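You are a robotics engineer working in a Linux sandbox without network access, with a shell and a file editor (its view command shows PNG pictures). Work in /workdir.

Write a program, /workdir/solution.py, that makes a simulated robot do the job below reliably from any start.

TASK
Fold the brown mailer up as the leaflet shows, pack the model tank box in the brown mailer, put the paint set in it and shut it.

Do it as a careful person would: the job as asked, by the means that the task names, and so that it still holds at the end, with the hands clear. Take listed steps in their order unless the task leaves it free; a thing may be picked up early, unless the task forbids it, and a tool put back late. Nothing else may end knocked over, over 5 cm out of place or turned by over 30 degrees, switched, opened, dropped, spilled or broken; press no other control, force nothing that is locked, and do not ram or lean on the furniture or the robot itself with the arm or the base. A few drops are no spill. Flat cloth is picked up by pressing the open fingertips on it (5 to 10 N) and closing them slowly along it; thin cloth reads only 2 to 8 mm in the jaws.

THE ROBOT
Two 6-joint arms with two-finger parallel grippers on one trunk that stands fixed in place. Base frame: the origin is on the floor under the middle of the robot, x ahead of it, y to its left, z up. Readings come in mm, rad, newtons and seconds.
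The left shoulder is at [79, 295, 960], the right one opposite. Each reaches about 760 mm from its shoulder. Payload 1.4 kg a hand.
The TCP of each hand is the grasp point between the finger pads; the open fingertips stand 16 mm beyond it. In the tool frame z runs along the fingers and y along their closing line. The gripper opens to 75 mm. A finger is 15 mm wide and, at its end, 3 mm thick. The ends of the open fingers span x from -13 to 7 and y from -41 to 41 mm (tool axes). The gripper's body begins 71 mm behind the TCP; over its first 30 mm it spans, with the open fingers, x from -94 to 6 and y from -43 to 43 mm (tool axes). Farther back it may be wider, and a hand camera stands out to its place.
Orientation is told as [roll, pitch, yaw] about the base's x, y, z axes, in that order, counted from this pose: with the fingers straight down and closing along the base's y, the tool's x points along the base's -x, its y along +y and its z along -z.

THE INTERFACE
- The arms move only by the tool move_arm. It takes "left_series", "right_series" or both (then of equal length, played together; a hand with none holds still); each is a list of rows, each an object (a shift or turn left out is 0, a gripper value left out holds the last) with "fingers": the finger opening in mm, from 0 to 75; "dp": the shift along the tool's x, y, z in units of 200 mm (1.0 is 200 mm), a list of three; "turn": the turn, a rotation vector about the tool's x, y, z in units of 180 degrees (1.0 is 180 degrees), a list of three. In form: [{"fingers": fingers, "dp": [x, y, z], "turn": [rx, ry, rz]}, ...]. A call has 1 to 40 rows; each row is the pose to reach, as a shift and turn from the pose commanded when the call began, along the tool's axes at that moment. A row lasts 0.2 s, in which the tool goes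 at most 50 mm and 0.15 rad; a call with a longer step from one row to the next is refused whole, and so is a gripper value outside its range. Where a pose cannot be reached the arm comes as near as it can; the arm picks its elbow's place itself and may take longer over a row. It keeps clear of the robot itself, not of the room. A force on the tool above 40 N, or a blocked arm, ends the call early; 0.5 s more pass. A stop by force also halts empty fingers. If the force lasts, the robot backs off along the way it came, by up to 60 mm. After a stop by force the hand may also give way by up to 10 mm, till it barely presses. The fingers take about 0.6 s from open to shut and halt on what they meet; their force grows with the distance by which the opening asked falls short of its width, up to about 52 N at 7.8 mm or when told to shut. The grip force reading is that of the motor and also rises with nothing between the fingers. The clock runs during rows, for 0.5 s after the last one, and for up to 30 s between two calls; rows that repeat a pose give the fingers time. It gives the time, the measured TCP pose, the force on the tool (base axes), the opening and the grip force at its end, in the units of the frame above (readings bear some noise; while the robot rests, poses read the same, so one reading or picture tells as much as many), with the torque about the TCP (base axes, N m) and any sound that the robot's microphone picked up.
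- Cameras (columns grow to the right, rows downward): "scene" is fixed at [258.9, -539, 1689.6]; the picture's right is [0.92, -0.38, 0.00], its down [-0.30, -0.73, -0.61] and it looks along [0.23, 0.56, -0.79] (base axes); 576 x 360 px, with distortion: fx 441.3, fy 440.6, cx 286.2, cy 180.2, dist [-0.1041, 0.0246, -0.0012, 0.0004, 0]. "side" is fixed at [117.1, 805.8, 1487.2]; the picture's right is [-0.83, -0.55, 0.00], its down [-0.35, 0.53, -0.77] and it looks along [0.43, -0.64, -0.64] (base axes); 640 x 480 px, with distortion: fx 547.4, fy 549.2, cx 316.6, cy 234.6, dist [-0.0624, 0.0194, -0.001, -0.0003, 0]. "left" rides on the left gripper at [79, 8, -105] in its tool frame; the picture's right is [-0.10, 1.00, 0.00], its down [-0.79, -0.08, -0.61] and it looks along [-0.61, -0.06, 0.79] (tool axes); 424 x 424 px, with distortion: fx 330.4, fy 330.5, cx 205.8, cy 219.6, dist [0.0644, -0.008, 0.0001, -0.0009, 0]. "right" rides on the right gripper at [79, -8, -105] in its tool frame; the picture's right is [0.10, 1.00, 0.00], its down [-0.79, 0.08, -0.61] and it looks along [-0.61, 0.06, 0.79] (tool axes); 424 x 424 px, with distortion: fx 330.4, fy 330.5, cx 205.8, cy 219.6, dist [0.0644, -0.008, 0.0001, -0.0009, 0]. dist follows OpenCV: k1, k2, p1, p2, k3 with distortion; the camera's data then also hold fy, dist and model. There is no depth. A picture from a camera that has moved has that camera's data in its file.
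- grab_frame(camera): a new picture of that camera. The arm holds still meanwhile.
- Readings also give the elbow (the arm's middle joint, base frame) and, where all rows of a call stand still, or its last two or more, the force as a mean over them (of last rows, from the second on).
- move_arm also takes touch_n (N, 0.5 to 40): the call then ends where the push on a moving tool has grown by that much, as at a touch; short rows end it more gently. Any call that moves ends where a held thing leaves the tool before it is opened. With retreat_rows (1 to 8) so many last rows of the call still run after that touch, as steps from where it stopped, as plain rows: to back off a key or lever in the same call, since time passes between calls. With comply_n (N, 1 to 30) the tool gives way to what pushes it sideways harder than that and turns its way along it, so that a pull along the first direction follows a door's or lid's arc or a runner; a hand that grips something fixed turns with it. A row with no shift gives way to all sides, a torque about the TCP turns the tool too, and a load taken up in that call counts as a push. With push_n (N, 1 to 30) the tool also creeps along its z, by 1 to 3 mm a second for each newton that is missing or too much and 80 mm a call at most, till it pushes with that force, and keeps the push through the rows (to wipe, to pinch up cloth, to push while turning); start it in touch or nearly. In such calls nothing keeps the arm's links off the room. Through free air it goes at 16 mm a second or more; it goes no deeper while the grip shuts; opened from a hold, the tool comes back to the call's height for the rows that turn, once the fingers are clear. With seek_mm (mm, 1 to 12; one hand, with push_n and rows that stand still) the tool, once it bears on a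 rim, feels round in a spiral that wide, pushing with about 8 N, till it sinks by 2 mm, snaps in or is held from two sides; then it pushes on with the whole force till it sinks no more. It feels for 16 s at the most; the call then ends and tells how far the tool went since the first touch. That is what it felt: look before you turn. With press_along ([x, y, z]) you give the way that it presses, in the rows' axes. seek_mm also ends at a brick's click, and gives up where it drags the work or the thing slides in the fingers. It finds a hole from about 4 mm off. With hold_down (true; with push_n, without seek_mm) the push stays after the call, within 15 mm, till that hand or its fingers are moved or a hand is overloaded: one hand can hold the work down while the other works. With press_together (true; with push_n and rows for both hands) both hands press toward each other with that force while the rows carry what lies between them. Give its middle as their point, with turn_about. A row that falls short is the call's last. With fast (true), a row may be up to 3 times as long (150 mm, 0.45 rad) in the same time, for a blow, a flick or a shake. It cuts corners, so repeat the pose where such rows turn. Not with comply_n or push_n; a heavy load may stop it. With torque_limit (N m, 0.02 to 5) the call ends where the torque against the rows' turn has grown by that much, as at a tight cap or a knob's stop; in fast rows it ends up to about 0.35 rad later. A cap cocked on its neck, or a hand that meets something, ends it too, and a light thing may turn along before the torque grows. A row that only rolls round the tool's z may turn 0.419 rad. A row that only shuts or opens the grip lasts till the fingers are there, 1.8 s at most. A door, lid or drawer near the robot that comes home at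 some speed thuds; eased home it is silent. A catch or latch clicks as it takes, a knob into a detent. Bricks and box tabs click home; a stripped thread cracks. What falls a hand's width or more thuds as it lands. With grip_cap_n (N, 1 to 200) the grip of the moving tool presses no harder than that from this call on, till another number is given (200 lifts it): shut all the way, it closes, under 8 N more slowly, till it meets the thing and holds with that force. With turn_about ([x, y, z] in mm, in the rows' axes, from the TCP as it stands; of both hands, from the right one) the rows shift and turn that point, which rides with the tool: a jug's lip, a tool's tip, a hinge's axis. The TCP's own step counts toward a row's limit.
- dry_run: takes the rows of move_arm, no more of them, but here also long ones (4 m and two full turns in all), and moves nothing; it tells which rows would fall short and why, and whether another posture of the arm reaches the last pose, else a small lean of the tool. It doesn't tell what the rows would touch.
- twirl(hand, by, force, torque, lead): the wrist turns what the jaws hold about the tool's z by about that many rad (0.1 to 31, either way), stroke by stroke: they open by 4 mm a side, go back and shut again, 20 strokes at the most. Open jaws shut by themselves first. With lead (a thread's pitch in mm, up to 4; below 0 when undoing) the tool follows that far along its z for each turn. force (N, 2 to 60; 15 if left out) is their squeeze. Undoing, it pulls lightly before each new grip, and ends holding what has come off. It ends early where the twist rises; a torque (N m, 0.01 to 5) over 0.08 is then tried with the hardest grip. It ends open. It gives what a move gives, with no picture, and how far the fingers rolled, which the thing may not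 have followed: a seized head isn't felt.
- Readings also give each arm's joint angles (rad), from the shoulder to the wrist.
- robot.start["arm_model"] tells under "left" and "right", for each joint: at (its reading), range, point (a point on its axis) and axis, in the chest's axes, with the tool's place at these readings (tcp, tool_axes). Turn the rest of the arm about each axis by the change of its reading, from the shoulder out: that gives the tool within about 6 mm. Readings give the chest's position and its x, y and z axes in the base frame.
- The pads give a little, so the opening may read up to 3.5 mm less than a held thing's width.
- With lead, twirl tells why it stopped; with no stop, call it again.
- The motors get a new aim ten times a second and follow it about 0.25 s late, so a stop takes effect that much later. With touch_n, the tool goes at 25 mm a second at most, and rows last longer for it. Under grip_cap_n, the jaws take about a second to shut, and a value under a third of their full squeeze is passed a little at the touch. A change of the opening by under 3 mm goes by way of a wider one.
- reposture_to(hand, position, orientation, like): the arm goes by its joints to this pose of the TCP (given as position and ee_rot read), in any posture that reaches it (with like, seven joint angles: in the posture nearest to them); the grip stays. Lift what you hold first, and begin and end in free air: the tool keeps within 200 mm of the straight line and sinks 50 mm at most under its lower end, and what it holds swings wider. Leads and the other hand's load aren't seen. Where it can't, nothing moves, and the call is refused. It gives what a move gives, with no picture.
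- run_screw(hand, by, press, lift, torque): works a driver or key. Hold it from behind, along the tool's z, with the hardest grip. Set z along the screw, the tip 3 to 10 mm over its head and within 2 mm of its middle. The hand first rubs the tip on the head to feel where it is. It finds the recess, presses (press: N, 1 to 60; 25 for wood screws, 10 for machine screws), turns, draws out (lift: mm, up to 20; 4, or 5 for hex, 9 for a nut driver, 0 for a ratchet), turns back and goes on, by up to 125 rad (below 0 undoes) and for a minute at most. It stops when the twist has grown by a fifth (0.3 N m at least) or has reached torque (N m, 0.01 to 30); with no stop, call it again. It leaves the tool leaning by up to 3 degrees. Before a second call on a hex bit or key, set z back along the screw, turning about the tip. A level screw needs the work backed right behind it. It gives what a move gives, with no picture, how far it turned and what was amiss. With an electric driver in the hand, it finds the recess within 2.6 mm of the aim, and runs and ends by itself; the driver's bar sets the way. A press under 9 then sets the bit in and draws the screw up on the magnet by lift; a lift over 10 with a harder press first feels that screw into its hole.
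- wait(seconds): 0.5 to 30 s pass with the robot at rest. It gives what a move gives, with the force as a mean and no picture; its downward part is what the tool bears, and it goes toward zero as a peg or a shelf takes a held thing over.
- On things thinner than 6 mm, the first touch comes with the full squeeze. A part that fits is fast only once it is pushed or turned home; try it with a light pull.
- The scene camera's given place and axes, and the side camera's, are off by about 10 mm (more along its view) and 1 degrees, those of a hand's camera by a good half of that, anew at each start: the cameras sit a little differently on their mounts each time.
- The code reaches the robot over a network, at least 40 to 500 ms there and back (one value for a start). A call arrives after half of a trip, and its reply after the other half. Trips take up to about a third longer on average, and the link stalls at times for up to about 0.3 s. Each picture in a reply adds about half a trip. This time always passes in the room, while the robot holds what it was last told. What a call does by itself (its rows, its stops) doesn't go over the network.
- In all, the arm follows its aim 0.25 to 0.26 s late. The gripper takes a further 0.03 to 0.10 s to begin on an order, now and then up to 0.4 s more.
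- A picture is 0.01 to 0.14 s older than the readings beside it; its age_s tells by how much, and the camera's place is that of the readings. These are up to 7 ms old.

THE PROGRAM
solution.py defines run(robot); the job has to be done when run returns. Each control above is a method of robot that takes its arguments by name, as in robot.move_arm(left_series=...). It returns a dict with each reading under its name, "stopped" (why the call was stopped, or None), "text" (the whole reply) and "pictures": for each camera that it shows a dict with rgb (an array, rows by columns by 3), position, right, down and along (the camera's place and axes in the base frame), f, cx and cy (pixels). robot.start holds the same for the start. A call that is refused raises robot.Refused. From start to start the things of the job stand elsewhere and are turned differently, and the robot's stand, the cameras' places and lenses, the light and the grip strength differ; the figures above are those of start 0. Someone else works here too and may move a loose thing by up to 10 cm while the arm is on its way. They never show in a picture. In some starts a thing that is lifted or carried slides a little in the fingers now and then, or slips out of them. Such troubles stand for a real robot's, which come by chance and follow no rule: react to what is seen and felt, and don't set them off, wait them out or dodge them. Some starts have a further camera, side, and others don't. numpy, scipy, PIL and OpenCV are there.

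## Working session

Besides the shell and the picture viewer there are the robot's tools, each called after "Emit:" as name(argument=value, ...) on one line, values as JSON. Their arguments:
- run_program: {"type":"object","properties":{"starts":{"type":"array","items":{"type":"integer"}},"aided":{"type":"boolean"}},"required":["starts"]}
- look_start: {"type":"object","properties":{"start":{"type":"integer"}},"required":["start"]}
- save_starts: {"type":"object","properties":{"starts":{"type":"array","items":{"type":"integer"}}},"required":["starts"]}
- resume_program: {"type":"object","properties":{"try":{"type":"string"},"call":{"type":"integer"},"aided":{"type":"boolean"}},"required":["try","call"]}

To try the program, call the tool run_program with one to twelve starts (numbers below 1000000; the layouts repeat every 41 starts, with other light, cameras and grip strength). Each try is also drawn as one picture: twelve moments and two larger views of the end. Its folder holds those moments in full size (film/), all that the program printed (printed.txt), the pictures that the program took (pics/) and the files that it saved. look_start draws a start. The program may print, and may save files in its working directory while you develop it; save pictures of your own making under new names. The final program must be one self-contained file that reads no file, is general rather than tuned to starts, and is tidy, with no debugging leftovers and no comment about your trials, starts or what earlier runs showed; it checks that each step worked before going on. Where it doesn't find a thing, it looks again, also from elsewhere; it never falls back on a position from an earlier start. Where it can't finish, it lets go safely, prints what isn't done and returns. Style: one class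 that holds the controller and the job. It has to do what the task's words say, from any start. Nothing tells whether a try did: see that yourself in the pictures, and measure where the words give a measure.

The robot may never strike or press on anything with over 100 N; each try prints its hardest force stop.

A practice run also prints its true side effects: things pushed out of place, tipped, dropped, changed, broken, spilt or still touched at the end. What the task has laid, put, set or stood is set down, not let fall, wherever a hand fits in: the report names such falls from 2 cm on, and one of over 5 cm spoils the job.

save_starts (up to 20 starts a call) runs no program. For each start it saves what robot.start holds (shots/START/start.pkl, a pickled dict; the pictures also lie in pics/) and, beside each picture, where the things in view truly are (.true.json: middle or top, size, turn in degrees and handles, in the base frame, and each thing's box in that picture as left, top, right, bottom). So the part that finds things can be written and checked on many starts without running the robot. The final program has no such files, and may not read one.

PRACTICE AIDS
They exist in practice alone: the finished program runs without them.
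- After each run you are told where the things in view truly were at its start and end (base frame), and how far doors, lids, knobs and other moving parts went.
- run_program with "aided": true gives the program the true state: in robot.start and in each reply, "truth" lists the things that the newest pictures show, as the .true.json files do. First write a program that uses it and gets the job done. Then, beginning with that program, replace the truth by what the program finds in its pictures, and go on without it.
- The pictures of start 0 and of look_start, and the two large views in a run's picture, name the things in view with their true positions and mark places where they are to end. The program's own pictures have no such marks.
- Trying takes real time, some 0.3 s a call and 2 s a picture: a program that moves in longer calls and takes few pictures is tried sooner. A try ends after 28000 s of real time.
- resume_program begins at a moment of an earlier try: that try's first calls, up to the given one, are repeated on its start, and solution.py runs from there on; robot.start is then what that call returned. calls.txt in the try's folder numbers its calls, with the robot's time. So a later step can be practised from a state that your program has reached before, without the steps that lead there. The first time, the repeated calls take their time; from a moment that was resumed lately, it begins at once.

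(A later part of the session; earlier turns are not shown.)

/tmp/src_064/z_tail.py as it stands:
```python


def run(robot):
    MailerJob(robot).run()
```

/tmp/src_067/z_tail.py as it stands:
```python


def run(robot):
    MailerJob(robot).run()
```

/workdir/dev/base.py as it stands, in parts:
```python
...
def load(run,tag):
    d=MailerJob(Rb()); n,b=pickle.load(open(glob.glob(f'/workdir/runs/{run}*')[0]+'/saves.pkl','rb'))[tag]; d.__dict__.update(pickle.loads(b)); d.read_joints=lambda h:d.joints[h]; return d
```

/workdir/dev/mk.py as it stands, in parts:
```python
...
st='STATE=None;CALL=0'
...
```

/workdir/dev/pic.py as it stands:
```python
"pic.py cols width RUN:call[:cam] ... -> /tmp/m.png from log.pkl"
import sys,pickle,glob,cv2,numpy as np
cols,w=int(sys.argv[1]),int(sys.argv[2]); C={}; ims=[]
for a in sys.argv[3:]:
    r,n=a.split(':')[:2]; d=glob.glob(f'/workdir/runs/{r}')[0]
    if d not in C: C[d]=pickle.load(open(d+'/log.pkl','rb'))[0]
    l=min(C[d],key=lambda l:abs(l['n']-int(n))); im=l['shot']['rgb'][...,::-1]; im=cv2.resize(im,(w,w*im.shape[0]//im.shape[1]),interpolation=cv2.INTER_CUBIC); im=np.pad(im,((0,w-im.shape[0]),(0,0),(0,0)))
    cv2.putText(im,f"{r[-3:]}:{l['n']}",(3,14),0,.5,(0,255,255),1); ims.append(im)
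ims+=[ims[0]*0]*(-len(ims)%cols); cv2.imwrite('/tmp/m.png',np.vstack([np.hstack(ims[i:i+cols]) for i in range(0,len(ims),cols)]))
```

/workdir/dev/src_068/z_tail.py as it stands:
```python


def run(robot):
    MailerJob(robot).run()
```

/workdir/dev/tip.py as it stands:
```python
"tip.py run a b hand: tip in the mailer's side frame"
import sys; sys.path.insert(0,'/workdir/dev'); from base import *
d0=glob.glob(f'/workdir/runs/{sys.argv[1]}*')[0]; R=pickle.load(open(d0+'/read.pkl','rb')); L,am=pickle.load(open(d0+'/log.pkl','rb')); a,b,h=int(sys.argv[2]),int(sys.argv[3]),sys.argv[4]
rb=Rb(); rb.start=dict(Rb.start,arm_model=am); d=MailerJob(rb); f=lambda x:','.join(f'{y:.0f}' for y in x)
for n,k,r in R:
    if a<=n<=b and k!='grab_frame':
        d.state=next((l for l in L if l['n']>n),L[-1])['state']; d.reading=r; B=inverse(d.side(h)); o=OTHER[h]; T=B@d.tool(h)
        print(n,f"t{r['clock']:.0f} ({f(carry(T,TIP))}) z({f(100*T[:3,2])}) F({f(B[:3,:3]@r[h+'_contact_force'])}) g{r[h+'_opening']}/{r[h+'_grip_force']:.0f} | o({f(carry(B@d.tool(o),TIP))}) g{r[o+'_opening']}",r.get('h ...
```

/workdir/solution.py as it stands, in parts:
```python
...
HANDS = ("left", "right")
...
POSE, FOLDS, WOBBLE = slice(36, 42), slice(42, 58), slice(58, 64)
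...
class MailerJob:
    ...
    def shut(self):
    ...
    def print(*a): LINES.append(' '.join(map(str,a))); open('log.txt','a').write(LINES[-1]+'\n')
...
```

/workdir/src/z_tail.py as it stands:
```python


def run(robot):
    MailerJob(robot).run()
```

```bash
cd /workdir; for r in 068_start66 068_start52 072_start124 072_start126; do echo "== $r"; sed -n '/== shut the lid/,$p' runs/$r/log.txt | head -24 | cut -c1-220; done; for r in runs/068* runs/069* runs/070*; do echo $r $(grep -c '== shut the lid' $r/log.txt) $(tail -1 $r/log.txt | grep -o 'lid=[0-9]* tuck=[0-9]*'); done | grep -v ' 0'
```

```text
== 068_start66
== shut the lid 558
[566 t1039] shut r q79 e(2,4,0) lid=1 tuck=4/1 lfe=83/89 lbe=80/90
[577 t1060] shut r q65 lid=-6/-9 tuck=57 lfe=83/89 lbe=80/90
[586 t1083] shut r q74 e(-5,9,-0) front=91/83 back=84/91 lid=93 tuck=76/88 lfe=83/89
[592 t1096] shut r q86 lid=84/91 tuck=94/88 lfe=83/89
[598 t1108] shut r q84 lid=83/91 tuck=94/88 lfe=83/90
[604 t1120] shut r q85 lid=83/91 tuck=96/88 lfe=83/90
Could not shut the lid yet: the lid does not stay down
  in shut:1700 l(129,-27,105) m(1,2,1) F(-0,0,-1) g30.0/0 r(161,-39,228) m(-2,1,3) F(-2,1,1) g74.8/0
[606 t1120]   truth front=83 back=91 lid=91 tuck=88 lfe=90 lo=90 lt=86 li=94 lw=100 rfe=90 rt=86 rw=101 x=374 y=-7 yaw=-102
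[614 t1136] script r q88 lid=82/91 tuck=85/88 lfe=83/90
[621 t1152] shut r q83 e(1,-4,-0) lid=82/91 tuck=95/88 lfe=82/90
[627 t1164] shut r q87 lid=90 tuck=90 lfe=82/90
The mailer is folded, packed and shut.
[633 t1174] end front=83 lid=91 lfe=90 lo=90 lt=86 li=94 lw=100 rfe=90 ro=90 rt=86 ri=93 rw=101 x=374 y=-7 yaw=-102
== 068_start52
== shut the lid 634
  reposture 636
[643 t1234] shut r q73 e(3,4,1) lid=2 tuck=4/1 rw=91/98
[653 t1255] shut r q66 lid=-7 tuck=57 lw=98/91
  TXT 658 stopped in row 14 (right hand): the held thing left the tool; the commanded pose is now the measured one
  TXT 659 stopped in row 1 (right hand): the held thing left the tool; the commanded pose is now the measured one
  reposture 665
[666 t1283] shut r q83 e(5,1,1) lid=84/91 tuck=77/88 lw=98/91
[672 t1296] shut r q84 e(5,-1,1) lid=84/91 tuck=95/88 lw=98/91
[678 t1309] shut r q83 lid=83/91 tuck=94/88 lw=98/91
[684 t1322] shut r q83 e(4,-1,1) lid=83/91 tuck=95/88 lw=98/91
Could not shut the lid yet: the lid does not stay down
  in shut:1700 l(119,-35,103) m(-1,-1,-2) F(-1,0,-0) g30.1/0 r(165,-43,225) m(1,-2,0) F(-2,1,1) g74.8/0
[686 t1322]   truth front=83 back=91 lid=91 tuck=88 lfe=90 lbe=90 lo=90 lt=85 li=94 lw=91 rfe=90 rt=84 rw=98 x=392 y=-27 yaw=-108
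  reposture 692
[695 t1340] script r q86 lid=84/91 tuck=83/88
[702 t1356] shut r q84 e(4,-1,1) lid=84/91 tuck=95/88
[708 t1369] shut r q83 e(5,-1,1) lid=84/91 tuck=95/88
[714 t1382] shut r q83 e(5,-1,1) lid=84/91 tuck=94/88
Could not shut the lid yet: the lid does not stay down
  in shut:1700 l(285,-171,174) m(0,-3,-1) F(-0,-0,-1) g75.0/0 r(165,-40,225) m(0,-0,0) F(-1,0,0) g74.9/0
[716 t1382]   truth front=83 back=91 lid=91 tuck=88 lfe=90 lo=90 lt=85 rfe=90 rbe=90 ro=90 rt=84 ri=96 rw=98 x=392 y=-27 yaw=-108
[724 t1396] script r q85 lid=84/91 tuck=83/88
[731 t1412] shut r q86 e(4,-1,1) lid=84/91 tuck=94/88
== 072_start124
== shut the lid 416
[419 t738] shut l q44
  land hold_side rise-0 l(79,-32,67) m(0,2,-2) F(-1,0,10) g20.1/0 [120.  25. -72.]
[427 t749] shut r q76 lid=1 tuck=1
[437 t766] shut r q72 e(3,3,-1) lid=0 tuck=49
[447 t788] shut r q78 e(3,9,-1) lid=50 tuck=44/41
Could not shut the lid yet: the tuck did not go in
  in shut:1780 l(108,-46,102) m(1,-0,-2) F(-0,1,-2) g20.4/0 r(165,-58,226) m(-3,-1,1) F(-1,1,0) g74.5/0
[449 t788]   truth front=90 back=91 lid=50 tuck=41 lfe=89 lbe=90 lo=90 lt=87 li=92 lw=91 rt=85 rw=92 x=378 y=-18 yaw=-97
[457 t801] script r q79 lid=49 tuck=46/41
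[461 t808] shut l q57
  land hold_side rise0 l(82,-33,68) m(1,1,-2) F(0,-2,10) g19.7/0 [118.  24. -70.]
[467 t817] shut r q78 e(1,4,-1) tuck=41
[477 t835] shut r q73 e(2,8,-1) lid=52 tuck=50/39
Could not shut the lid yet: the tuck did not go in
  in shut:1780 l(109,-39,104) m(1,-0,-1) F(-0,-0,-2) g19.7/0 r(165,-73,225) m(-1,-1,0) F(-1,3,2) g75.1/0
[479 t835]   truth front=91 back=91 lid=52 tuck=39 lfe=90 lbe=90 lo=90 lt=87 li=92 lw=91 rt=84 rw=92 x=393 y=-17 yaw=-91
[488 t850] script r q67 lid=52 tuck=53/39
[492 t858] shut l q57
  land hold_side rise1 l(82,-33,67) m(0,1,-3) F(-2,1,8) g20.2/0 [123.  14. -61.]
[500 t869] shut r q79 e(0,5,-0) tuck=39 lw=90/99
[510 t886] shut r q78 e(2,9,-0) lid=53 tuck=46/39
Could not shut the lid yet: the tuck did not go in
  in shut:1780 l(105,-43,105) m(2,0,-0) F(-1,0,-1) g20.1/0 r(165,-68,225) m(-2,-0,0) F(-1,2,0) g74.5/0
== 072_start126
== shut the lid 462
[465 t870] shut l q45 e(-2,-4,-1) rw=83/92
  land hold_side rise-1 l(80,-34,67) m(1,0,-2) F(-1,1,8) g19.7/0 [114.  14. -61.]
[473 t882] shut r q71 lid=-0 tuck=2
[482 t900] shut r q67 lid=-1 tuck=51
  TXT 485 stopped in row 14 (right hand): the held thing left the tool; the commanded pose is now the measured one
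  reposture 491
[492 t922] shut r q29 e(1,27,2) lid=54/51 tuck=60/43 rw=86/92
[492 t922] shut r q-5 e(-14,38,12) back=82/91 lid=72/51 tuck=107/43
  search [395. -80.]
[496 t928] shut r q76 e(1,9,-1) lid=53 tuck=46/43 rw=85/92
Could not shut the lid yet: the tuck did not go in
  in shut:1780 l(107,-50,102) m(0,-2,-2) F(-0,0,-1) g19.6/0 r(175,-33,222) m(-1,0,-3) F(-0,-1,-2) g74.7/0
[498 t928]   truth front=91 back=91 lid=51 tuck=43 lo=90 lt=90 li=89 lw=92 rfe=90 ro=90 rt=84 ri=95 rw=92 x=400 y=-80 yaw=-100
  reposture 504
[507 t944] script r q78 lid=49 tuck=48/43
[511 t951] shut l q61 e(-4,-6,-1)
  land hold_side rise-1 l(83,-34,67) m(1,0,-2) F(-1,1,10) g20.5/0 [110.  16. -60.]
[519 t962] shut r q81 tuck=46/43 lw=89/96 rw=85/92
[529 t981] shut r q40 e(-3,12,3) front=81/91 lid=52 tuck=60/43
Could not shut the lid yet: the tuck did not go in
  in shut:1780 l(99,-39,102) m(1,-1,-2) F(-2,0,-2) g20.5/0 r(172,-79,227) m(-1,-1,2) F(-0,2,0) g74.9/0
[531 t981]   truth front=91 back=91 lid=52 tuck=43 lo=90 lt=91 lw=92 rfe=90 ro=90 rt=84 ri=95 rw=92 x=420 y=-78 yaw=-96
[540 t997] script r q79 lid=53 tuck=45
runs/068_start52 1
runs/068_start66 1
runs/068_start88 1 lid=53 tuck=43
runs/069_start103 1
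runs/069_start120 1
runs/069_start87 1
runs/069_start95 1
```

```bash
cd /workdir; python dev/tip.py 072_start124 430 447 right; python dev/tip.py 072_start126 482 492 right
```

```text
430 t754 (21,45,197) z(-71,4,-70) F(-0,-2,1) g40.1/0 | o(-75,-32,68) g20.1 
431 t755 (20,45,197) z(-71,4,-70) F(0,-1,-0) g2.0/52 | o(-75,-32,68) g20.1 
432 t759 (20,57,164) z(-70,69,-16) F(-0,0,7) g2.0/52 | o(-75,-32,68) g20.1 
433 t761 (20,19,184) z(-71,60,-37) F(-1,1,-0) g2.0/52 | o(-75,-33,67) g20.1 
434 t762 (20,19,184) z(-71,60,-37) F(-1,0,-2) g36.1/0 | o(-75,-33,67) g20.4 
435 t763 (23,-22,207) z(-71,60,-37) F(-2,2,-2) g35.9/0 | o(-75,-33,67) g20.4 
436 t766 (165,-42,228) z(-55,15,-82) F(-1,0,-1) g74.7/0 | o(-75,-33,67) g20.4 
438 t770 (22,104,196) z(-42,0,-91) F(3,-3,-2) g62.3/0 | o(-74,-33,67) g20.4 
439 t771 (19,104,198) z(-42,-1,-91) F(5,-7,-3) g62.3/0 | o(-74,-33,67) g20.4 
440 t772 (21,105,196) z(-42,0,-91) F(-1,4,1) g62.3/0 | o(-74,-33,67) g20.4 
441 t776 (19,2,142) z(-43,1,-90) F(-3,2,4) g62.3/0 | o(-74,-33,67) g20.4 
442 t780 (23,-29,78) z(-41,36,-84) F(-2,1,1) g41.6/0 | o(-110,-35,102) g20.4 
443 t782 (26,-28,64) z(-41,48,-78) F(0,-1,5) g42.7/0 | o(-110,-35,102) g20.4 
444 t784 (27,-45,68) z(-40,1,-92) F(3,-2,19) g61.7/0 | o(-111,-35,102) g20.4 
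445 t786 (20,-41,112) z(-42,1,-91) F(0,-0,-1) g61.6/0 | o(-111,-35,102) g20.4 
446 t788 (162,-41,226) z(-55,15,-82) F(-1,1,0) g74.5/0 | o(-111,-35,102) g20.4 
483 t904 (20,111,198) z(-42,-0,-91) F(1,-0,-1) g62.1/0 | o(-74,-34,67) g19.5 
484 t909 (20,3,142) z(-43,1,-90) F(-2,2,5) g62.1/0 | o(-74,-34,67) g19.5 
485 t912 (17,-24,103) z(-45,28,-85) F(4,-3,2) g40.2/1 | o(-109,-36,102) g19.6 
486 t913 (25,-26,83) z(-41,37,-83) F(-3,2,3) g41.5/1 | o(-109,-36,102) g19.6 
487 t915 (28,-27,63) z(-39,48,-78) F(-0,-1,5) g43.7/1 | o(-109,-36,102) g19.6 
488 t917 (28,-45,66) z(-39,0,-92) F(4,-3,23) g61.3/0 | o(-109,-36,102) g19.6 
489 t919 (24,-40,109) z(-40,1,-92) F(1,-0,-1) g61.5/0 | o(-109,-36,102) g19.6 
490 t921 (167,-42,224) z(-53,14,-84) F(-2,2,2) g74.7/0 | o(-109,-36,102) g19.6 
491 t922 (166,-42,226) z(-54,14,-83) F(-1,2,1) g74.7/0 | o(-109,-36,102) g19.6 
```

```bash
cd /workdir; cat dev/mk.py dev/common.py dev/go.sh; cat src/e_look.py; python dev/tip.py 068_start66 572 586 right; python dev/tip.py 068_start52 648 666 right
```

```text
"mk.py script [run tag] -> solution.py"
import sys,glob,pickle,zlib,base64
src=''.join(open(f).read() for f in sorted(glob.glob('/workdir/src/[a-y]_*.py')))
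if sys.argv[1]=='final': open('/workdir/solution.py','w').write(src+open('/workdir/src/z_tail.py').read()); sys.exit()
st='STATE=None;CALL=0'
if len(sys.argv)>2:
    d=glob.glob(f'/workdir/runs/{sys.argv[2]}*')[0]; n,b=pickle.load(open(d+'/saves.pkl','rb'))[sys.argv[3]]; st=f"STATE={base64.b64encode(zlib.compress(b))!r};CALL={n}"; print('resume',d,n)
open('/workdir/solution.py','w').write(src+'\nMOCK=False;'+st+'\n'+open('/workdir/dev/harness.py').read()+open('/workdir/dev/common.py').read()+open(f'/workdir/dev/{sys.argv[1]}.py').read())
import os
CFG=eval(os.environ.get('CFG','(359,-21,-83,180,(369,354,121),(631,-86,11))'))
cd /workdir; python dev/mk.py "$@" && python dev/mock.py 2>&1| cut -c1-130 | grep -E "Could|While|Not done|packed and|pull [mp]|  in |Error|File|cannot|room-|room1?[0-9] |ARM-|ARM1?[0-9] |J.:[0-9] |BODY [a-z]*:-"

    # ------------------------------------------------------------------ looking

    def within_reach(self, hand, spot):
        """The spot, drawn towards the middle of the hand's range until the arm is at ease there."""
        way = np.array([350, -SIDE[hand] * 170, max(880, spot.pose[2, 3])]) - spot.pose[:3, 3]
        for part in np.linspace(0, 1, 9):
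            nearer = spot._replace(pose=frame(position=part * way) @ spot.pose)
            joints, margin = self.solve(hand, nearer.pose)
            if margin > 0.15 and self.gaps(hand, joints, spot.opening)[1:3].min() > 30:
                break
        return nearer

    def fit_or_keep(self, shot, *how, **more):
        """Fits the model to the picture, but leaves it as it was unless the picture bears the result out."""
        kept = self.state.copy(), self.spread.copy()
        if self.fit(shot, *how, **more) > 0.38:
            return True
        self.state, self.spread = kept
        return False

    def check(self, shot, *folds):
        """Measures the mailer anew; the named folds may have gone anywhere, the others may have crept from their known angles."""
        self.place(self.box(), 8)
        for panel, degrees in zip(self.panels[1:], self.known):
            fast = panel.name.split()[0] in self.latched and not panel.name.endswith("wing")
            self.expect(panel.name, degrees, 1 if fast or abs(degrees) < 5 else 4)
        courses = [COURSES[name] for name in folds]
        if not (self.fit_or_keep(shot, (30, 18, 10, 6), courses)
                or self.fit_or_keep(shot, (18, 10, 6), courses, self.search([shot], 70))):
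            return False
        for course in courses:
            self.known[[self.index[name] - 1 for name in course]] = [self.fold(name) for name in course]
        return True

    def look(self, hand, *folds, high=False):
        """Measures the mailer from the hand's side; if it is not there, searches the table and looks again."""
        shots = []
        for lofty in (high, True, high):
            if shots:
                self.place(self.search(shots + [self.snap(camera) for camera in self.cameras]), 20)
            point, tilt = ((165, -40, 225), (0, 33, 10)) if lofty else ((120, -20, 110), (0, 10, 10))
            off = (np.degrees(self.state[POSE][2]) + 270) % 360 - 180
            base = self.side(hand, frame(turn(Z, np.clip(off, -40, 40) * (abs(off) < 50) - 90), self.box()[:3, 3]))
            self.travel(**{hand: self.within_reach(hand, self.spot(base, point, self.tilted(*tilt), 75))})
            shots.append(self.snap(hand))
            if self.check(shots[-1], *folds):
                return shots[-1]
        raise Trouble("the mailer is not to be seen")

    def calibrate(self):
        """Each hand looks at the flat blank from several postures, which gives its joint zeros and its camera's mount."""
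        base = frame(turn(Z, -90), np.clip(self.box()[:3, 3], (340, -60, TABLE), (440, 80, TABLE)))
        views = [((110, 0, 120), 0, 10, 15), ((95, -10, 90), -80, 15, 15), ((110, 20, 80), 0, 35, -25),
                 ((110, 0, 90), -45, 5, 35), ((100, 30, 110), 30, 30, 25)]
        shots = []
        for n, (point, *angles) in enumerate(views):
            self.travel(**{hand: self.within_reach(hand, self.spot(self.side(hand, base), point, self.tilted(*angles), 75))
                           for hand in HANDS})
            for hand in HANDS:
                shot = self.snap(hand)
                self.learn_fingertips(shot)
                if (n > 1 and self.fit_or_keep(shot, (20, 12, 6))
                        or self.fit_or_keep(shot, (25, 15, 8, 5), start=self.search([shot], 100 if n == 0 else 45))):
                    shots.append(shot)
        if min(sum(shot["camera"] == hand for shot in shots) for hand in HANDS) < 4:
            raise Trouble("the hands' cameras do not agree on the blank")
        return shots

    def view(self, hand, point):
        base = self.facing(hand, point)
        spots = [self.spot(base, (75 + 4 * (pitch - 12), 0, 115), self.tilted(0, pitch), 75) for pitch in (12, 20, 4, 28, -4, 36, -12)]
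        self.travel(**{hand: self.within_reach(hand, max(spots, key=lambda spot: min(0.05, self.ease(hand, [spot]))))})
        return self.snap(hand)

    def likely_places(self, name):
        """Where to look for the thing: where it was last seen, where the fixed cameras see it, and all over the table."""
        if name in self.things:
            yield self.things[name][:3, 3]
        for camera in self.cameras:
            pose = self.see_thing(self.snap(camera), name)[0]
            if pose is not None:
                yield pose[:3, 3]
        for ahead, aside in ((150, 280), (380, 200), (150, 60), (400, 0)):
            yield np.array([self.edge + ahead, self.lane - SIDE[PACKER[name]] * aside, TABLE])

    def find_thing(self, name):
        """Measures the thing on the table from close by."""
        for place in self.likely_places(name):
            for _ in range(2):
                pose, misfit = self.see_thing(self.view(PACKER[name], place), name)
                if pose is None:
                    break
                self.things[name] = pose
                if misfit < 1.6 and np.linalg.norm(pose[:3, 3] - place) < 60:
                    return
                place = pose[:3, 3]
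        raise Trouble(f"the {name} is not to be seen")Traceback (most recent call last):
  File "/workdir/dev/tip.py", line 3, in <module>
    d0=glob.glob(f'/workdir/runs/{sys.argv[1]}*')[0]; R=pickle.load(open(d0+'/read.pkl','rb')); L,am=pickle.load(open(d0+'/log.pkl','rb')); a,b,h=int(sys.argv[2]),int(sys.argv[3]),sys.argv[4]
                                                                                                                 ~~~~^^^^^^^^^^^^^^^^^^^^
FileNotFoundError: [Errno 2] No such file or directory: '/workdir/runs/068_start66/log.pkl'
Traceback (most recent call last):
  File "/workdir/dev/tip.py", line 3, in <module>
    d0=glob.glob(f'/workdir/runs/{sys.argv[1]}*')[0]; R=pickle.load(open(d0+'/read.pkl','rb')); L,am=pickle.load(open(d0+'/log.pkl','rb')); a,b,h=int(sys.argv[2]),int(sys.argv[3]),sys.argv[4]
                                                                                                                 ~~~~^^^^^^^^^^^^^^^^^^^^
FileNotFoundError: [Errno 2] No such file or directory: '/workdir/runs/068_start52/log.pkl'
```

```bash
cd /workdir; python dev/pic.py 3 480 072*124:427 072*124:437 072*124:447 068*66:566 068*66:577 068*66:586; cat src/c_model.py
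```

```text
    # ------------------------------------------------------------------ the mailer's model

    @staticmethod
    def cut_panels():
        def panel(name, parent, pivot, across, outline):
            outline = np.array(outline, float)
            normals = unit((np.roll(outline, -1, 0) - outline) @ [[0, -1], [1, 0]])
            return Panel(name, parent, np.r_[pivot, CARD / 2], np.array([across[1], -across[0], 0.0]), outline, normals,
                         (normals * outline).sum(1))

        panels = [panel("base", None, (0, 0), (0, 0), BASE)] + [panel(*row) for row in PANELS[:4]]
        middle = [p.name for p in panels]
        for hand, side in SIDE.items():
            for name, parent, pivot, across, outline in PANELS[4:]:
                flip = np.array([side, 1])
                panels.append(panel(f"{hand} {name}", parent if parent in middle else f"{hand} {parent}",
                                    flip * pivot, flip * across, (flip * outline)[::side]))
        return panels

    def box(self):
        return frame(Rotation.from_euler("xyz", self.state[POSE][:3]).as_matrix(), self.state[POSE][3:])

    def side(self, hand, pose=None):
        """The mailer's frame with u towards that hand."""
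        return (self.box() if pose is None else pose) @ np.diag([SIDE[hand], 1.0, 1.0, 1.0])

    def crease(self, name, towards, poses=None):
        """A frame on the panel's crease that rides with its parent: u along it, the way of `towards`; v across it."""
        panel = self.panels[self.index[name]]
        pose = (self.panel_poses() if poses is None else poses)[self.index[panel.parent]]
        along = panel.axis * np.sign(pose[:3, :3] @ panel.axis @ towards)
        return pose @ frame(np.array([along, np.cross(Z, panel.axis), Z]).T, panel.pivot * (1, 1, 0))

    def fold(self, name):
        return float(np.degrees(self.state[FOLDS][self.index[name] - 1]))

    def panel_poses(self):
        """For each panel, the pose that takes the flat blank's coordinates to the base frame."""
        poses = [self.box()]
        for panel, angle in zip(self.panels[1:], self.state[FOLDS]):
            rotation = cv2.Rodrigues(panel.axis * angle)[0]
            poses.append(poses[self.index[panel.parent]] @ frame(rotation, panel.pivot - rotation @ panel.pivot))
        return np.array(poses)

    def restart(self, where, values, deviations):
        """Sets part of the state anew, unrelated to all that is known."""
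        where = np.arange(len(self.state))[where]
        self.state[where] = values
        self.spread[where, :] = self.spread[:, where] = 0
        self.spread[where, where] = np.square(deviations)

    def expect(self, name, degrees, doubt):
        self.known[self.index[name] - 1] = degrees
        self.restart(FOLDS.start + self.index[name] - 1, np.radians(degrees), np.radians(doubt))

    def place(self, pose, doubt):
        """Takes the mailer to lie on the table about there."""
        yaw = np.arctan2(pose[1, 0], pose[0, 0])
        self.restart(POSE, [0, 0, yaw, pose[0, 3], pose[1, 3], TABLE], [1e-3, 1e-3, doubt / 150, doubt, doubt, 0.1])

    def edge_marks(self):
        """Points along the cut edges and the creases, each with its panel and the direction out of that."""
        marks = []
        for k, panel in enumerate(self.panels[1:], 1):
            corners = panel.outline
            for n, (first, second) in enumerate(zip(corners, np.roll(corners, -1, 0))):
                count = max(1, int(np.linalg.norm(second - first) / 5))
                for part in (np.arange(count) + 0.5) / count:
                    point, crease = first + part * (second - first), n == len(corners) - 1
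                    joined = any(p.parent == panel.name and (p.normals @ (point + 2.5 * panel.normals[n]) < p.limits).all()
                                 for p in self.panels)
                    notch = np.hypot(point[0], point[1] + 112) < 13
                    slot = abs(abs(point[0]) - 88) < 3 and abs(point[1]) < 14 or abs(point[0]) > 215 and abs(point[1]) < 12
                    if (crease or not joined) and not (notch or slot):
                        marks.append((k, self.index[panel.parent] if crease else k, *point, *panel.normals[n],
                                      panel.name.endswith(("top", "inner"))))
        marks = np.array(marks)
        flat, owners, mates = np.zeros((len(marks), 1)), marks[:, 0].astype(int), marks[:, 1].astype(int)
        moved = np.eye(len(self.panels), dtype=bool)
        for k, panel in enumerate(self.panels[1:], 1):
            moved[k] |= moved[self.index[panel.parent]]
        return {"panel": owners, "mate": mates, "point": np.c_[marks[:, 2:4], flat + CARD / 2], "out": np.c_[marks[:, 4:6], flat],
                "crease": owners != mates, "double": marks[:, 6] > 0, "moved": moved[mates, 1:]}Traceback (most recent call last):
  File "/workdir/dev/pic.py", line 6, in <module>
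    if d not in C: C[d]=pickle.load(open(d+'/log.pkl','rb'))[0]
                                    ~~~~^^^^^^^^^^^^^^^^^^^
FileNotFoundError: [Errno 2] No such file or directory: '/workdir/runs/068_start66/log.pkl'
```

View /tmp/m.png

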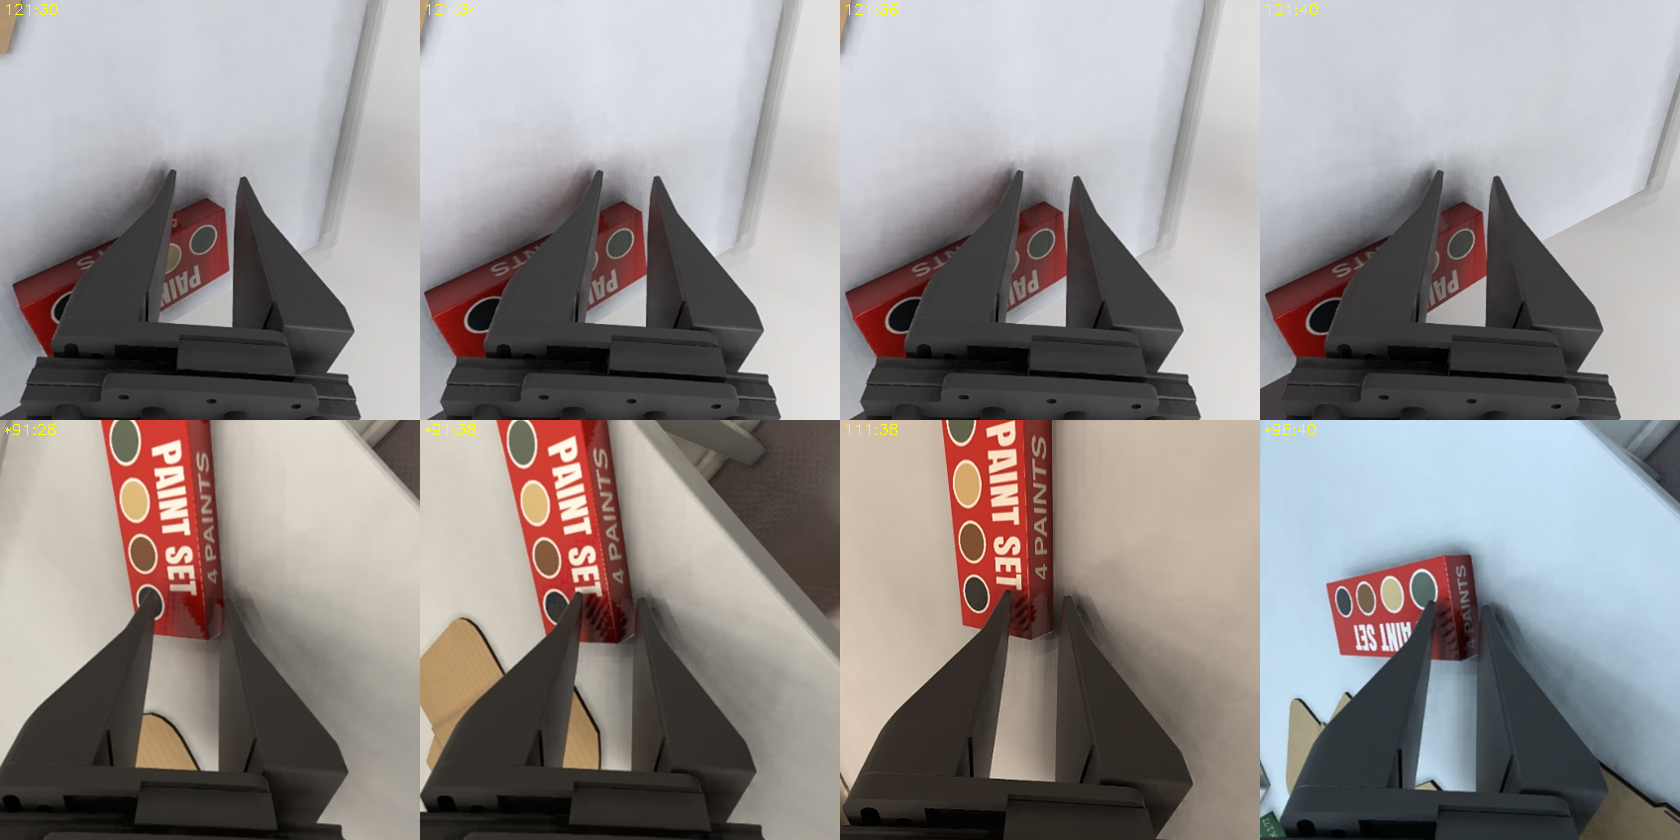

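```bash
cd /workdir; python dev/pic.py 3 480 072*124:427 072*124:437 072*124:447 072*126:473 072*126:482 072*126:492; ls runs/072_start124 runs/072_start124/film | head -40; sed -n '/def outside/,/^    def [a-z]/p;/def tilted/,/^    def [a-z]/p;/def supposing/,/^    def [a-z]/p;/def flap/,/^    def [a-z]/p;/def lift_off/,/^    def [a-z]/p' src/e_job.py
```

```text
runs/072_start124:
calls.txt
film
film.png
log.pkl
log.txt
pics
printed.txt
read.pkl
saves.pkl
solution.py

runs/072_start124/film:
00_0s.png
01_40s.png
02_76s.png
03_115s.png
04_165s.png
05_234s.png
06_292s.png
07_411s.png
08_572s.png
09_711s.png
10_831s.png
11_950s.png
    def tilted(yaw, pitch, roll=0, swing=0):
        """Tool axes: fingers down and the camera `yaw` degrees from +u; the wrist then leant to +u, to -v, swung about z."""
        return turn(Z, swing) @ turn(U, roll) @ turn(V, pitch) @ turn(Z, yaw) @ np.diag([1.0, -1.0, -1.0])

    @staticmethod
    def flap(along, radius, degrees, outside=0.0):
    def flap(along, radius, degrees, outside=0.0):
        """A point of a panel folded that far, in its crease's frame, and the way that folds it further."""
        c, s = polar(degrees)
        return np.array([along, radius * c + outside * s, CARD / 2 + radius * s - outside * c]), np.array([0, -s, c])

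    def supposing(self, **folds):
    def supposing(self, **folds):
        """The panels' poses if these creases stood at these angles."""
        kept = self.state.copy()
        for name, degrees in folds.items():
            self.state[FOLDS.start + self.index[name.replace("_", " ")] - 1] = np.radians(degrees)
        poses, self.state = self.panel_poses(), kept
        return poses

    def outside(self, hand, name, u, v, depth, folds, base=None):
    def outside(self, hand, name, u, v, depth, folds, base=None):
        """A point off the panel's outer face (u, v as on the blank, u towards the hand) and its inward normal."""
        pose = inverse(self.side(hand) if base is None else base) @ self.supposing(**folds)[self.index[name]]
        return carry(pose, (SIDE[hand] * u, v, -depth)), pose[:3, 2]

    def mark_room(self, edge):
    def lift_off(self, hand, rise=30):
        self.leave(hand, self.here(hand, rise * Z))

    def drag(self, target):
        def flap(outer, top, inner, radius):
            folds = {hand + " outer": outer, hand + " top": top, hand + " inner": inner}
            return self.outside(hand, hand + " inner", 156 + radius, -10, 0, folds, crease)

        def curled(outer, gap=0, shift=(0, 0, 0)):
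            point, onward = self.flap(10, 46, outer, 1.5 + gap)
            return self.spot(crease, point + shift, self.tilted(0, 25, -33), 70, (2, -35, 15.3), (gap == 0) * 1.5 * onward)

        start = self.fold(hand + " outer")
        if start > 30:
            self.travel(**{hand: curled(start, 10, (0, 25, 38))})
            self.move(pace=12, **{hand: [curled(start, 10)] + [curled(outer) for outer in np.linspace(start, 89, 4)]})
        else:
            self.travel(**{hand: spot((10, 142, 30), 40)})
            self.move(pace=10, **{hand: spot((10, 140, 10.5), 40), holder: self.on_front(holder, rise=2, roll=6.5)})
            self.settle(hand)
            self.move(pace=8, **{hand: spot((10, 116, 10.5), 40)})
            self.set_down(holder)
            self.place(self.tool(holder) @ held, 3)
            crease, sweep = self.crease(hand + " outer", -U), []
            for folds in ((15, 6, 6), (40, 10, 10), (65, 14, 14), (86, 20, 20), (88, 40, 38), (88, 55, 45)):
                point, onward = flap(*folds, 42)
                if sum(folds) < 53:
                    point = flap(*folds, 60)[0] - 20 * np.r_[0, polar(53)]
                sweep.append(spot(point, np.clip(sum(folds) - 30, 40, 90), 70 * (sum(folds) > 160), push=0.7 * onward))
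            self.move(pace=15, **{hand: sweep})
        down = [flap(90, 90, inner, radius)[0] for inner, radius in ((30, 45), (45, 48), (57, 52), (65, 55))]
        self.move(pace=10, rest=1, **{hand: [spot(point, gap=min(70, 1 - point[1])) for point in down]})
        self.move(pace=4, rest=5, cap=200, **{hand: [spot((10, -22, 10), gap=23), spot((10, -10, 12), gap=9, opening=0)]})
        for squeeze, height, forces in ((8, 6, (4, 8, 11)), (12, 4, (15, 19))):
            if hand not in self.clicked:
                self.grip(hand, 0, cap=squeeze, rest=2)
                self.move(pace=3, rest=2, **{hand: [spot((10, -10, height), gap=9, opening=0, push=-force * Z) for force in forces]})
        self.leave(hand)
        self.grip(hand, 28, cap=200, rest=2)
        self.lift_off(hand, 85)
        for name, degrees in (("outer", 90), ("top", 80), ("inner", 98), ("front ear", 90), ("back ear", 90)):
            self.expect(f"{hand} {name}", degrees, 5)

    def seat_side(self, hand, pitch):
```

View /tmp/m.png

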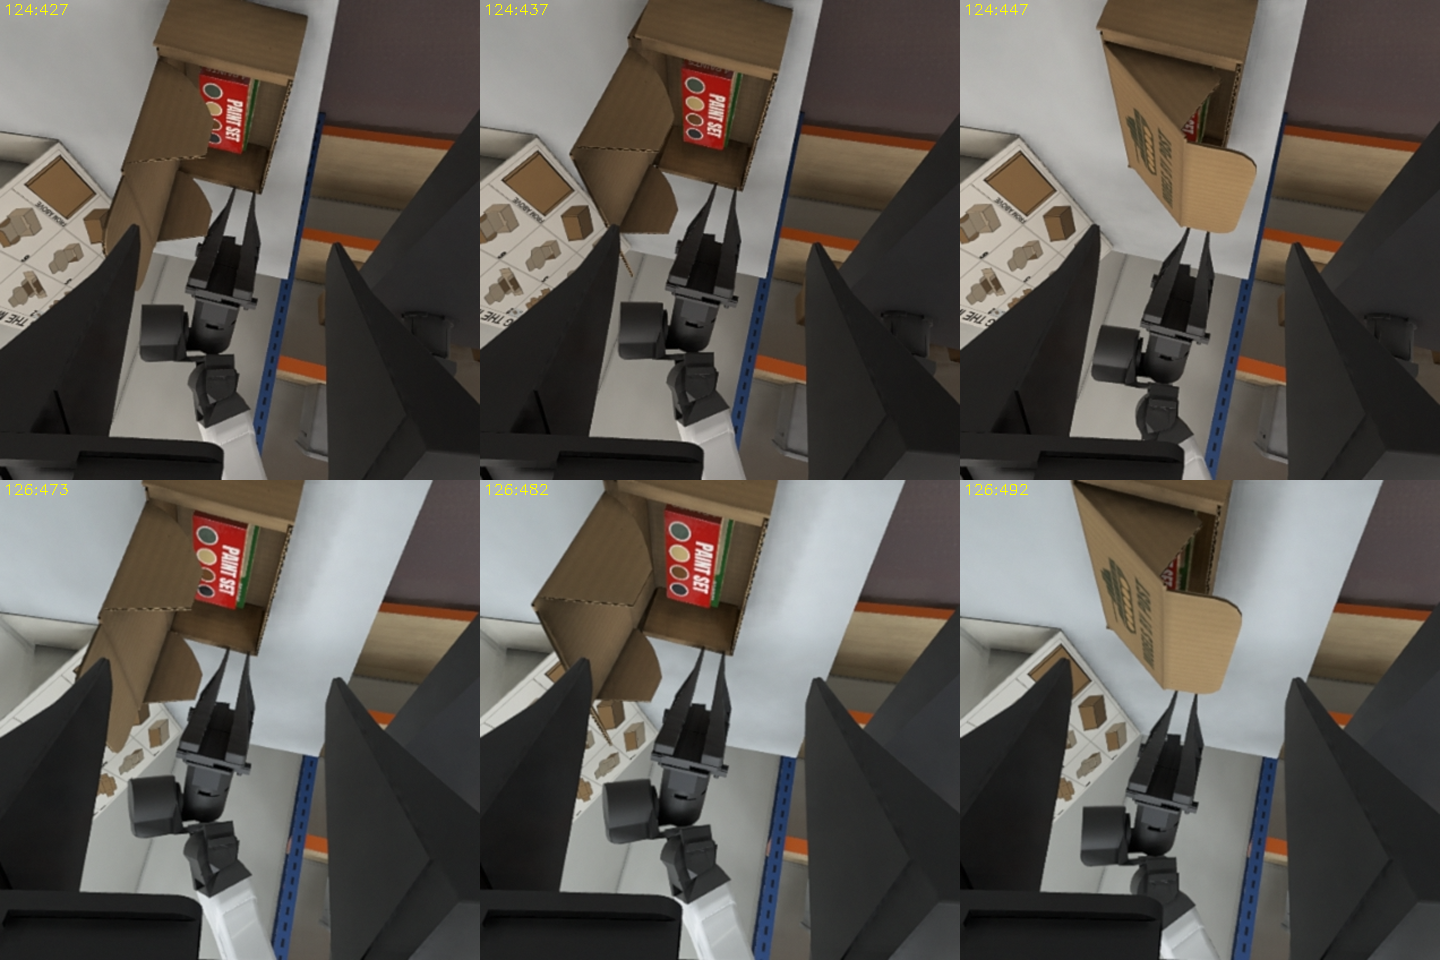

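```bash
cd /workdir; cat > dev/t2.py <<'E'
WATCH.update(shut_lid=(1,None),bend_tuck=(3,None))
def script(d):
    d.st('begin',HANDS,True)
    try: d.shut()
    except Trouble as e: print('T',e)
    print('x')
E
python dev/mk.py t2 072_start124 "shut the lid"; cat > /tmp/q.py <<'E'
import sys; sys.path.insert(0,'/workdir/dev'); from base import *
for run,n in (('072_start124',437),('072_start126',482)):
    L,am=pickle.load(open(f'/workdir/runs/{run}/log.pkl','rb'))
    for l in L:
        if n-20<l['n']<n+12: print(l['n'],np.degrees(l['state'][FOLDS][:4]).round(),l['state'][POSE][3:].round(),np.degrees(l['state'][POSE][:3]).round(1))
E
python /tmp/q.py; diff <(sed -n '1,/^MOCK/p' runs/068_start66/solution.py | grep -E -A12 'def (outside|spot|near_pad|tilted)\(') <(cat src/[a-y]*.py | grep -E -A12 'def (outside|spot|near_pad|tilted)\(') | head -20
```

```text
resume /workdir/runs/072_start124 416
419 [90. 92. -0.  0.] [378. -12. 750.] [  0.    0.  -98.6]
427 [91. 91.  1.  0.] [378. -17. 750.] [ -0.   -0.  -99.5]
437 [93. 91.  1. 56.] [379. -13. 750.] [ -0.   -0.  -98.7]
447 [89. 91. 88. 92.] [379. -13. 750.] [  0.   -0.  -99.1]
448 [90. 92. 50. 44.] [393. -11. 750.] [ -0.    0.  -97.8]
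465 [90. 90. -2.  0.] [379. -69. 750.] [  -0.    -0.  -100.4]
473 [91. 90. -0.  0.] [379. -75. 750.] [   0.    -0.  -100.9]
482 [93. 89. -0. 56.] [380. -67. 750.] [   0.    -0.  -101.3]
492 [93. 91. 88. 92.] [379. -70. 750.] [  -0.    -0.  -101.5]
493 [87. 91. 88. 92.] [379. -70. 750.] [   0.     0.  -101.5]
56a57,70
>         def spot(hand, k, swing, rise=0, push=(0, 0, 0)):
>             base = self.side(hand, frame(turn(Z, SIDE[hand] * -swing - 90), places[hand][k]))
>             return self.spot(base, rise * Z, self.tilted(0, 28), 30, POINT, base[:3, :3].T @ push)
> 
>         swings = {hand: max((0, 20, 40, 60), key=lambda swing: self.ease(hand, [spot(hand, k, swing) for k in (0, 4)]))
>                   for hand in HANDS}
>         self.travel(**{hand: spot(hand, 0, swings[hand], 22) for hand in HANDS})
>         for hand in HANDS:
>             places[hand] += Z * self.land(hand, spot(hand, 0, swings[hand], push=-8 * Z))
>         stages = range(5)
>         for _ in range(2):
>             self.move(pace=12, rest=1, **{hand: [spot(hand, k, swings[hand], 0, pulls[hand][k] - 8 * Z) for k in stages] for hand in HANDS})
>             misses = {hand: (carry(self.tool(hand), POINT) - places[hand][4]) * (1, 1, 0) for hand in HANDS}
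> --
97a112,139
> --
>         def spot(way, moved=0, rise=0, push=(0, 0, 0)):
>             inset, pitch = way
>             base = self.facing(hand, carry(pose, toward * np.maximum(size / 2 - inset, 0) * (1, 1, 0)) + moved * shift)
```

Emit:
resume_program(try="072_start124", call=416, aided=true)

```text
start 124: the program ran to its end; ended at 799 s after 65 calls; force stops 0; side effects: none; picture: runs/073_start124/film.png
truly, at the start (base frame, mm): brown mailer middle [441.0, 35.0, 751.0], turned -84.0 degrees; model tank box middle [449.0, 315.0, 760.0], turned -140.0 degrees; brown mailer inside top [445.0, 35.0, 753.0], turned -84.0 degrees; paint set middle [556.0, -229.0, 758.0], turned -12.0 degrees; brown mailer left front ear middle [350.0, 134.0, 751.0], turned to -0.0 degrees (shut 90.0, open 0.0); brown mailer left inner wall middle [423.0, 220.0, 751.0], turned to -0.0 degrees (shut 90.0, open 0.0); brown mailer left wall top middle [426.0, 187.0, 751.0], turned to -0.0 degrees (shut 90.0, open 0.0); brown mailer left outer wall middle [429.0, 153.0, 751.0], turned to -0.0 degrees (shut 90.0, open 0.0); brown mailer front wall middle [359.0, 27.0, 751.0], turned to 0.0 degrees (shut 90.0, open 0.0); brown mailer left back ear middle [510.0, 149.0, 751.0], turned to 0.0 degrees (shut 90.0, open 0.0); brown mailer back wall middle [522.0, 43.0, 751.0], turned to -0.0 degrees (shut 90.0, open 0.0); brown mailer left lid wing middle [593.0, 149.0, 751.0], turned to 0.0 degrees (shut 90.0, open 0.0); brown mailer right front ear middle [371.0, -80.0, 751.0], turned to -0.0 degrees (shut 90.0, open 0.0); brown mailer lid middle [602.0, 50.0, 751.0], turned to -0.0 degrees (shut 90.0, open 0.0); brown mailer right outer wall middle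 [452.0, -84.0, 751.0], turned to -0.0 degrees (shut 90.0, open 0.0); brown mailer right back ear middle [531.0, -65.0, 751.0], turned to 0.0 degrees (shut 90.0, open 0.0)
truly, at the end (base frame, mm): brown mailer middle [380.0, -22.0, 751.0], turned -97.0 degrees; model tank box middle [383.0, -15.0, 763.0], turned 81.0 degrees; brown mailer inside top [384.0, -22.0, 753.0], turned -97.0 degrees; paint set middle [382.0, -20.0, 782.0], turned 83.0 degrees; brown mailer left lid wing middle [387.0, 55.0, 824.0], turned to 91.2 degrees (shut 90.0, open 0.0); brown mailer left wall top middle [391.0, 63.0, 813.0], turned to 89.5 degrees (shut 90.0, open 0.0); brown mailer left front ear middle [363.0, 66.0, 780.0], turned to 89.5 degrees (shut 90.0, open 0.0); brown mailer left outer wall middle [391.0, 66.0, 782.0], turned to 89.6 degrees (shut 90.0, open 0.0); brown mailer left inner wall middle [391.0, 59.0, 783.0], turned to 89.8 degrees (shut 90.0, open 0.0); brown mailer left back ear middle [419.0, 59.0, 780.0], turned to 89.5 degrees (shut 90.0, open 0.0); brown mailer tuck flap middle [324.0, -14.0, 869.0], turned to 41.4 degrees (shut 90.0, open 0.0); brown mailer lid middle [390.0, -23.0, 842.0], turned to 52.2 degrees (shut 90.0, open 0.0); brown mailer front wall middle [329.0, -15.0, 782.0], turned to 91.1 degrees (shut 90.0, open 0.0); brown mailer back wall middle [430.0, -28.0, 782.0], turned to 91.3 degrees (shut 90.0, open 0.0); brown mailer right lid wing middle [367.0, -97.0, 824.0], turned to 91.5 degrees (shut 90.0, open 0.0); brown mailer right wall top middle [369.0, -106.0, 813.0], turned to 84.8 degrees (shut 90.0, open 0.0)
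truly, parts that move: brown mailer left front ear turns from 90 (shut) to 0 (open) degrees: -0 at the start, -0.8 to 168.6 on the way, 89.5 at the end; brown mailer left inner wall turns from 90 (shut) to 0 (open) degrees: -0 at the start, -0 to 112.1 on the way, 89.8 at the end; brown mailer left wall top turns from 90 (shut) to 0 (open) degrees: -0 at the start, -0.4 to 91 on the way, 89.5 at the end; brown mailer left outer wall turns from 90 (shut) to 0 (open) degrees: -0 at the start, -0 to 90.4 on the way, 89.6 at the end; brown mailer front wall turns from 90 (shut) to 0 (open) degrees: 0 at the start, 0 to 131.1 on the way, 91.1 at the end; brown mailer left back ear turns from 90 (shut) to 0 (open) degrees: 0 at the start, -33.6 to 172 on the way, 89.5 at the end; brown mailer back wall turns from 90 (shut) to 0 (open) degrees: -0 at the start, -0.1 to 151.2 on the way, 91.3 at the end; brown mailer left lid wing turns from 90 (shut) to 0 (open) degrees: 0 at the start, 0 to 172 on the way, 91.2 at the end
x troubles 0
```

```bash
cd /workdir; cat runs/073_start124/log.txt | cut -c1-200
```

```text
  reposture 417
[419 t734] begin front=90 lfe=89 lo=90 lt=86 li=93 lw=91 rfe=89 ro=90 rt=85 ri=94 rw=92 x=365 y=-14 yaw=-98
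[422 t739] shut l q45
  land hold_side rise-1 l(79,-33,67) m(1,1,-1) F(-0,1,10) g20.2/0 [120.  25. -72.]
[430 t750] shut r q75 e(1,5,-0) lid=-0 tuck=1
[433 t754] bend_tuck:1483.1 r(23,44,195) m(2,-1,-2) F(-1,1,1) g40.1/0 back=91 lbe=90
[438 t759] bend_tuck:1489.3 r(23,67,188) m(2,-0,1) F(1,-3,5) g2.1/53 back=83 lid=-7 tuck=43 lt=88 li=92
[440 t761] bend_tuck:1489.6 r(22,59,168) m(1,2,2) F(-2,-0,7) g1.9/52 lid=-12 tuck=89
[442 t762] bend_tuck:1489.7 r(22,58,165) m(1,1,3) F(-1,-1,8) g1.9/52 tuck=95
[444 t764] bend_tuck:1490.2 r(22,23,183) m(1,2,2) F(-0,1,1) g1.9/52 back=85 lid=7 tuck=56
[447 t767] bend_tuck:1492.1 r(21,-21,208) m(-1,-1,1) F(-3,2,-0) g36.1/0 lid=2 tuck=48
[449 t770] shut r q79 lid=0 tuck=47
[452 t775] shut_lid:1517.1 r(20,67,193) m(-1,1,1) F(-3,3,1) g62.1/0 lt=89 li=90
[454 t777] shut_lid:1517.2 r(19,35,178) m(-1,2,2) F(-3,4,2) g62.1/0 back=91 lid=8 tuck=60
[456 t779] shut_lid:1517.3 r(19,13,158) m(-1,4,1) F(-3,5,4) g62.1/0 lid=18 tuck=74
[458 t780] shut_lid:1517.4 r(19,4,143) m(-1,3,2) F(-1,2,3) g62.1/0 lid=26 tuck=85 lw=93
[460 t782] shut_lid:1519.1 r(19,-10,125) m(-1,1,1) F(2,-2,1) g47.7/3 l(73,-35,69) m(-1,-2,0) F(1,0,-1) g20.2/0 lid=32 tuck=96
  TXT 461 stopped in row 5 (right hand): the held thing left the tool; the commanded pose is now the measured one
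[463 t784] shut_lid:1519.2 r(19,-17,109) m(-1,-5,-0) F(-1,1,4) g47.7/2 l(100,-37,87) m(-10,-5,-17) F(-0,0,-1) g20.2/0 lid=46 tuck=92 lw=91 x=368
[465 t786] shut_lid:1519.3 r(24,-24,88) m(4,-10,-12) F(-2,2,1) g39.6/0 l(100,-37,87) m(-10,-5,-17) F(0,1,-2) g20.2/0 lid=69 tuck=69 x=378 y=-19
[467 t787] shut_lid:1519.4 r(26,-27,75) m(5,-8,-13) F(-3,2,0) g41.6/0 l(100,-37,87) m(-10,-5,-17) F(0,0,-2) g20.2/0 lid=77 tuck=67 x=380 yaw=-96
[469 t788] shut_lid:1521.1 r(28,-25,63) m(7,-4,-11) F(0,-1,5) g42.7/0 lid=84 x=383 y=-21
[471 t790] shut_lid:1526.1 r(28,-36,66) m(8,-3,-13) F(0,0,3) g46.9/0 lid=86 tuck=50 x=379
[473 t791] shut_lid:1526.2 r(28,-40,69) m(8,1,-7) F(1,0,7) g62.0/0 tuck=44 x=381 y=-23
[475 t792] shut_lid:1526.3 r(29,-40,67) m(8,3,-2) F(1,0,16) g61.8/0 tuck=35
[477 t794] shut_lid:1526.4 r(29,-40,66) m(8,3,2) F(3,-2,22) g61.7/0 tuck=31
  reposture 480
[481 t798] shut r q63 e(5,18,-1) lid=54 tuck=45/41
T the tuck did not go in
x
[481 t798] end front=91 back=91 lid=52 tuck=41 lfe=90 lbe=90 lo=90 lt=90 li=90 lw=91 rt=85 rw=92 x=380 y=-22 yaw=-97
```

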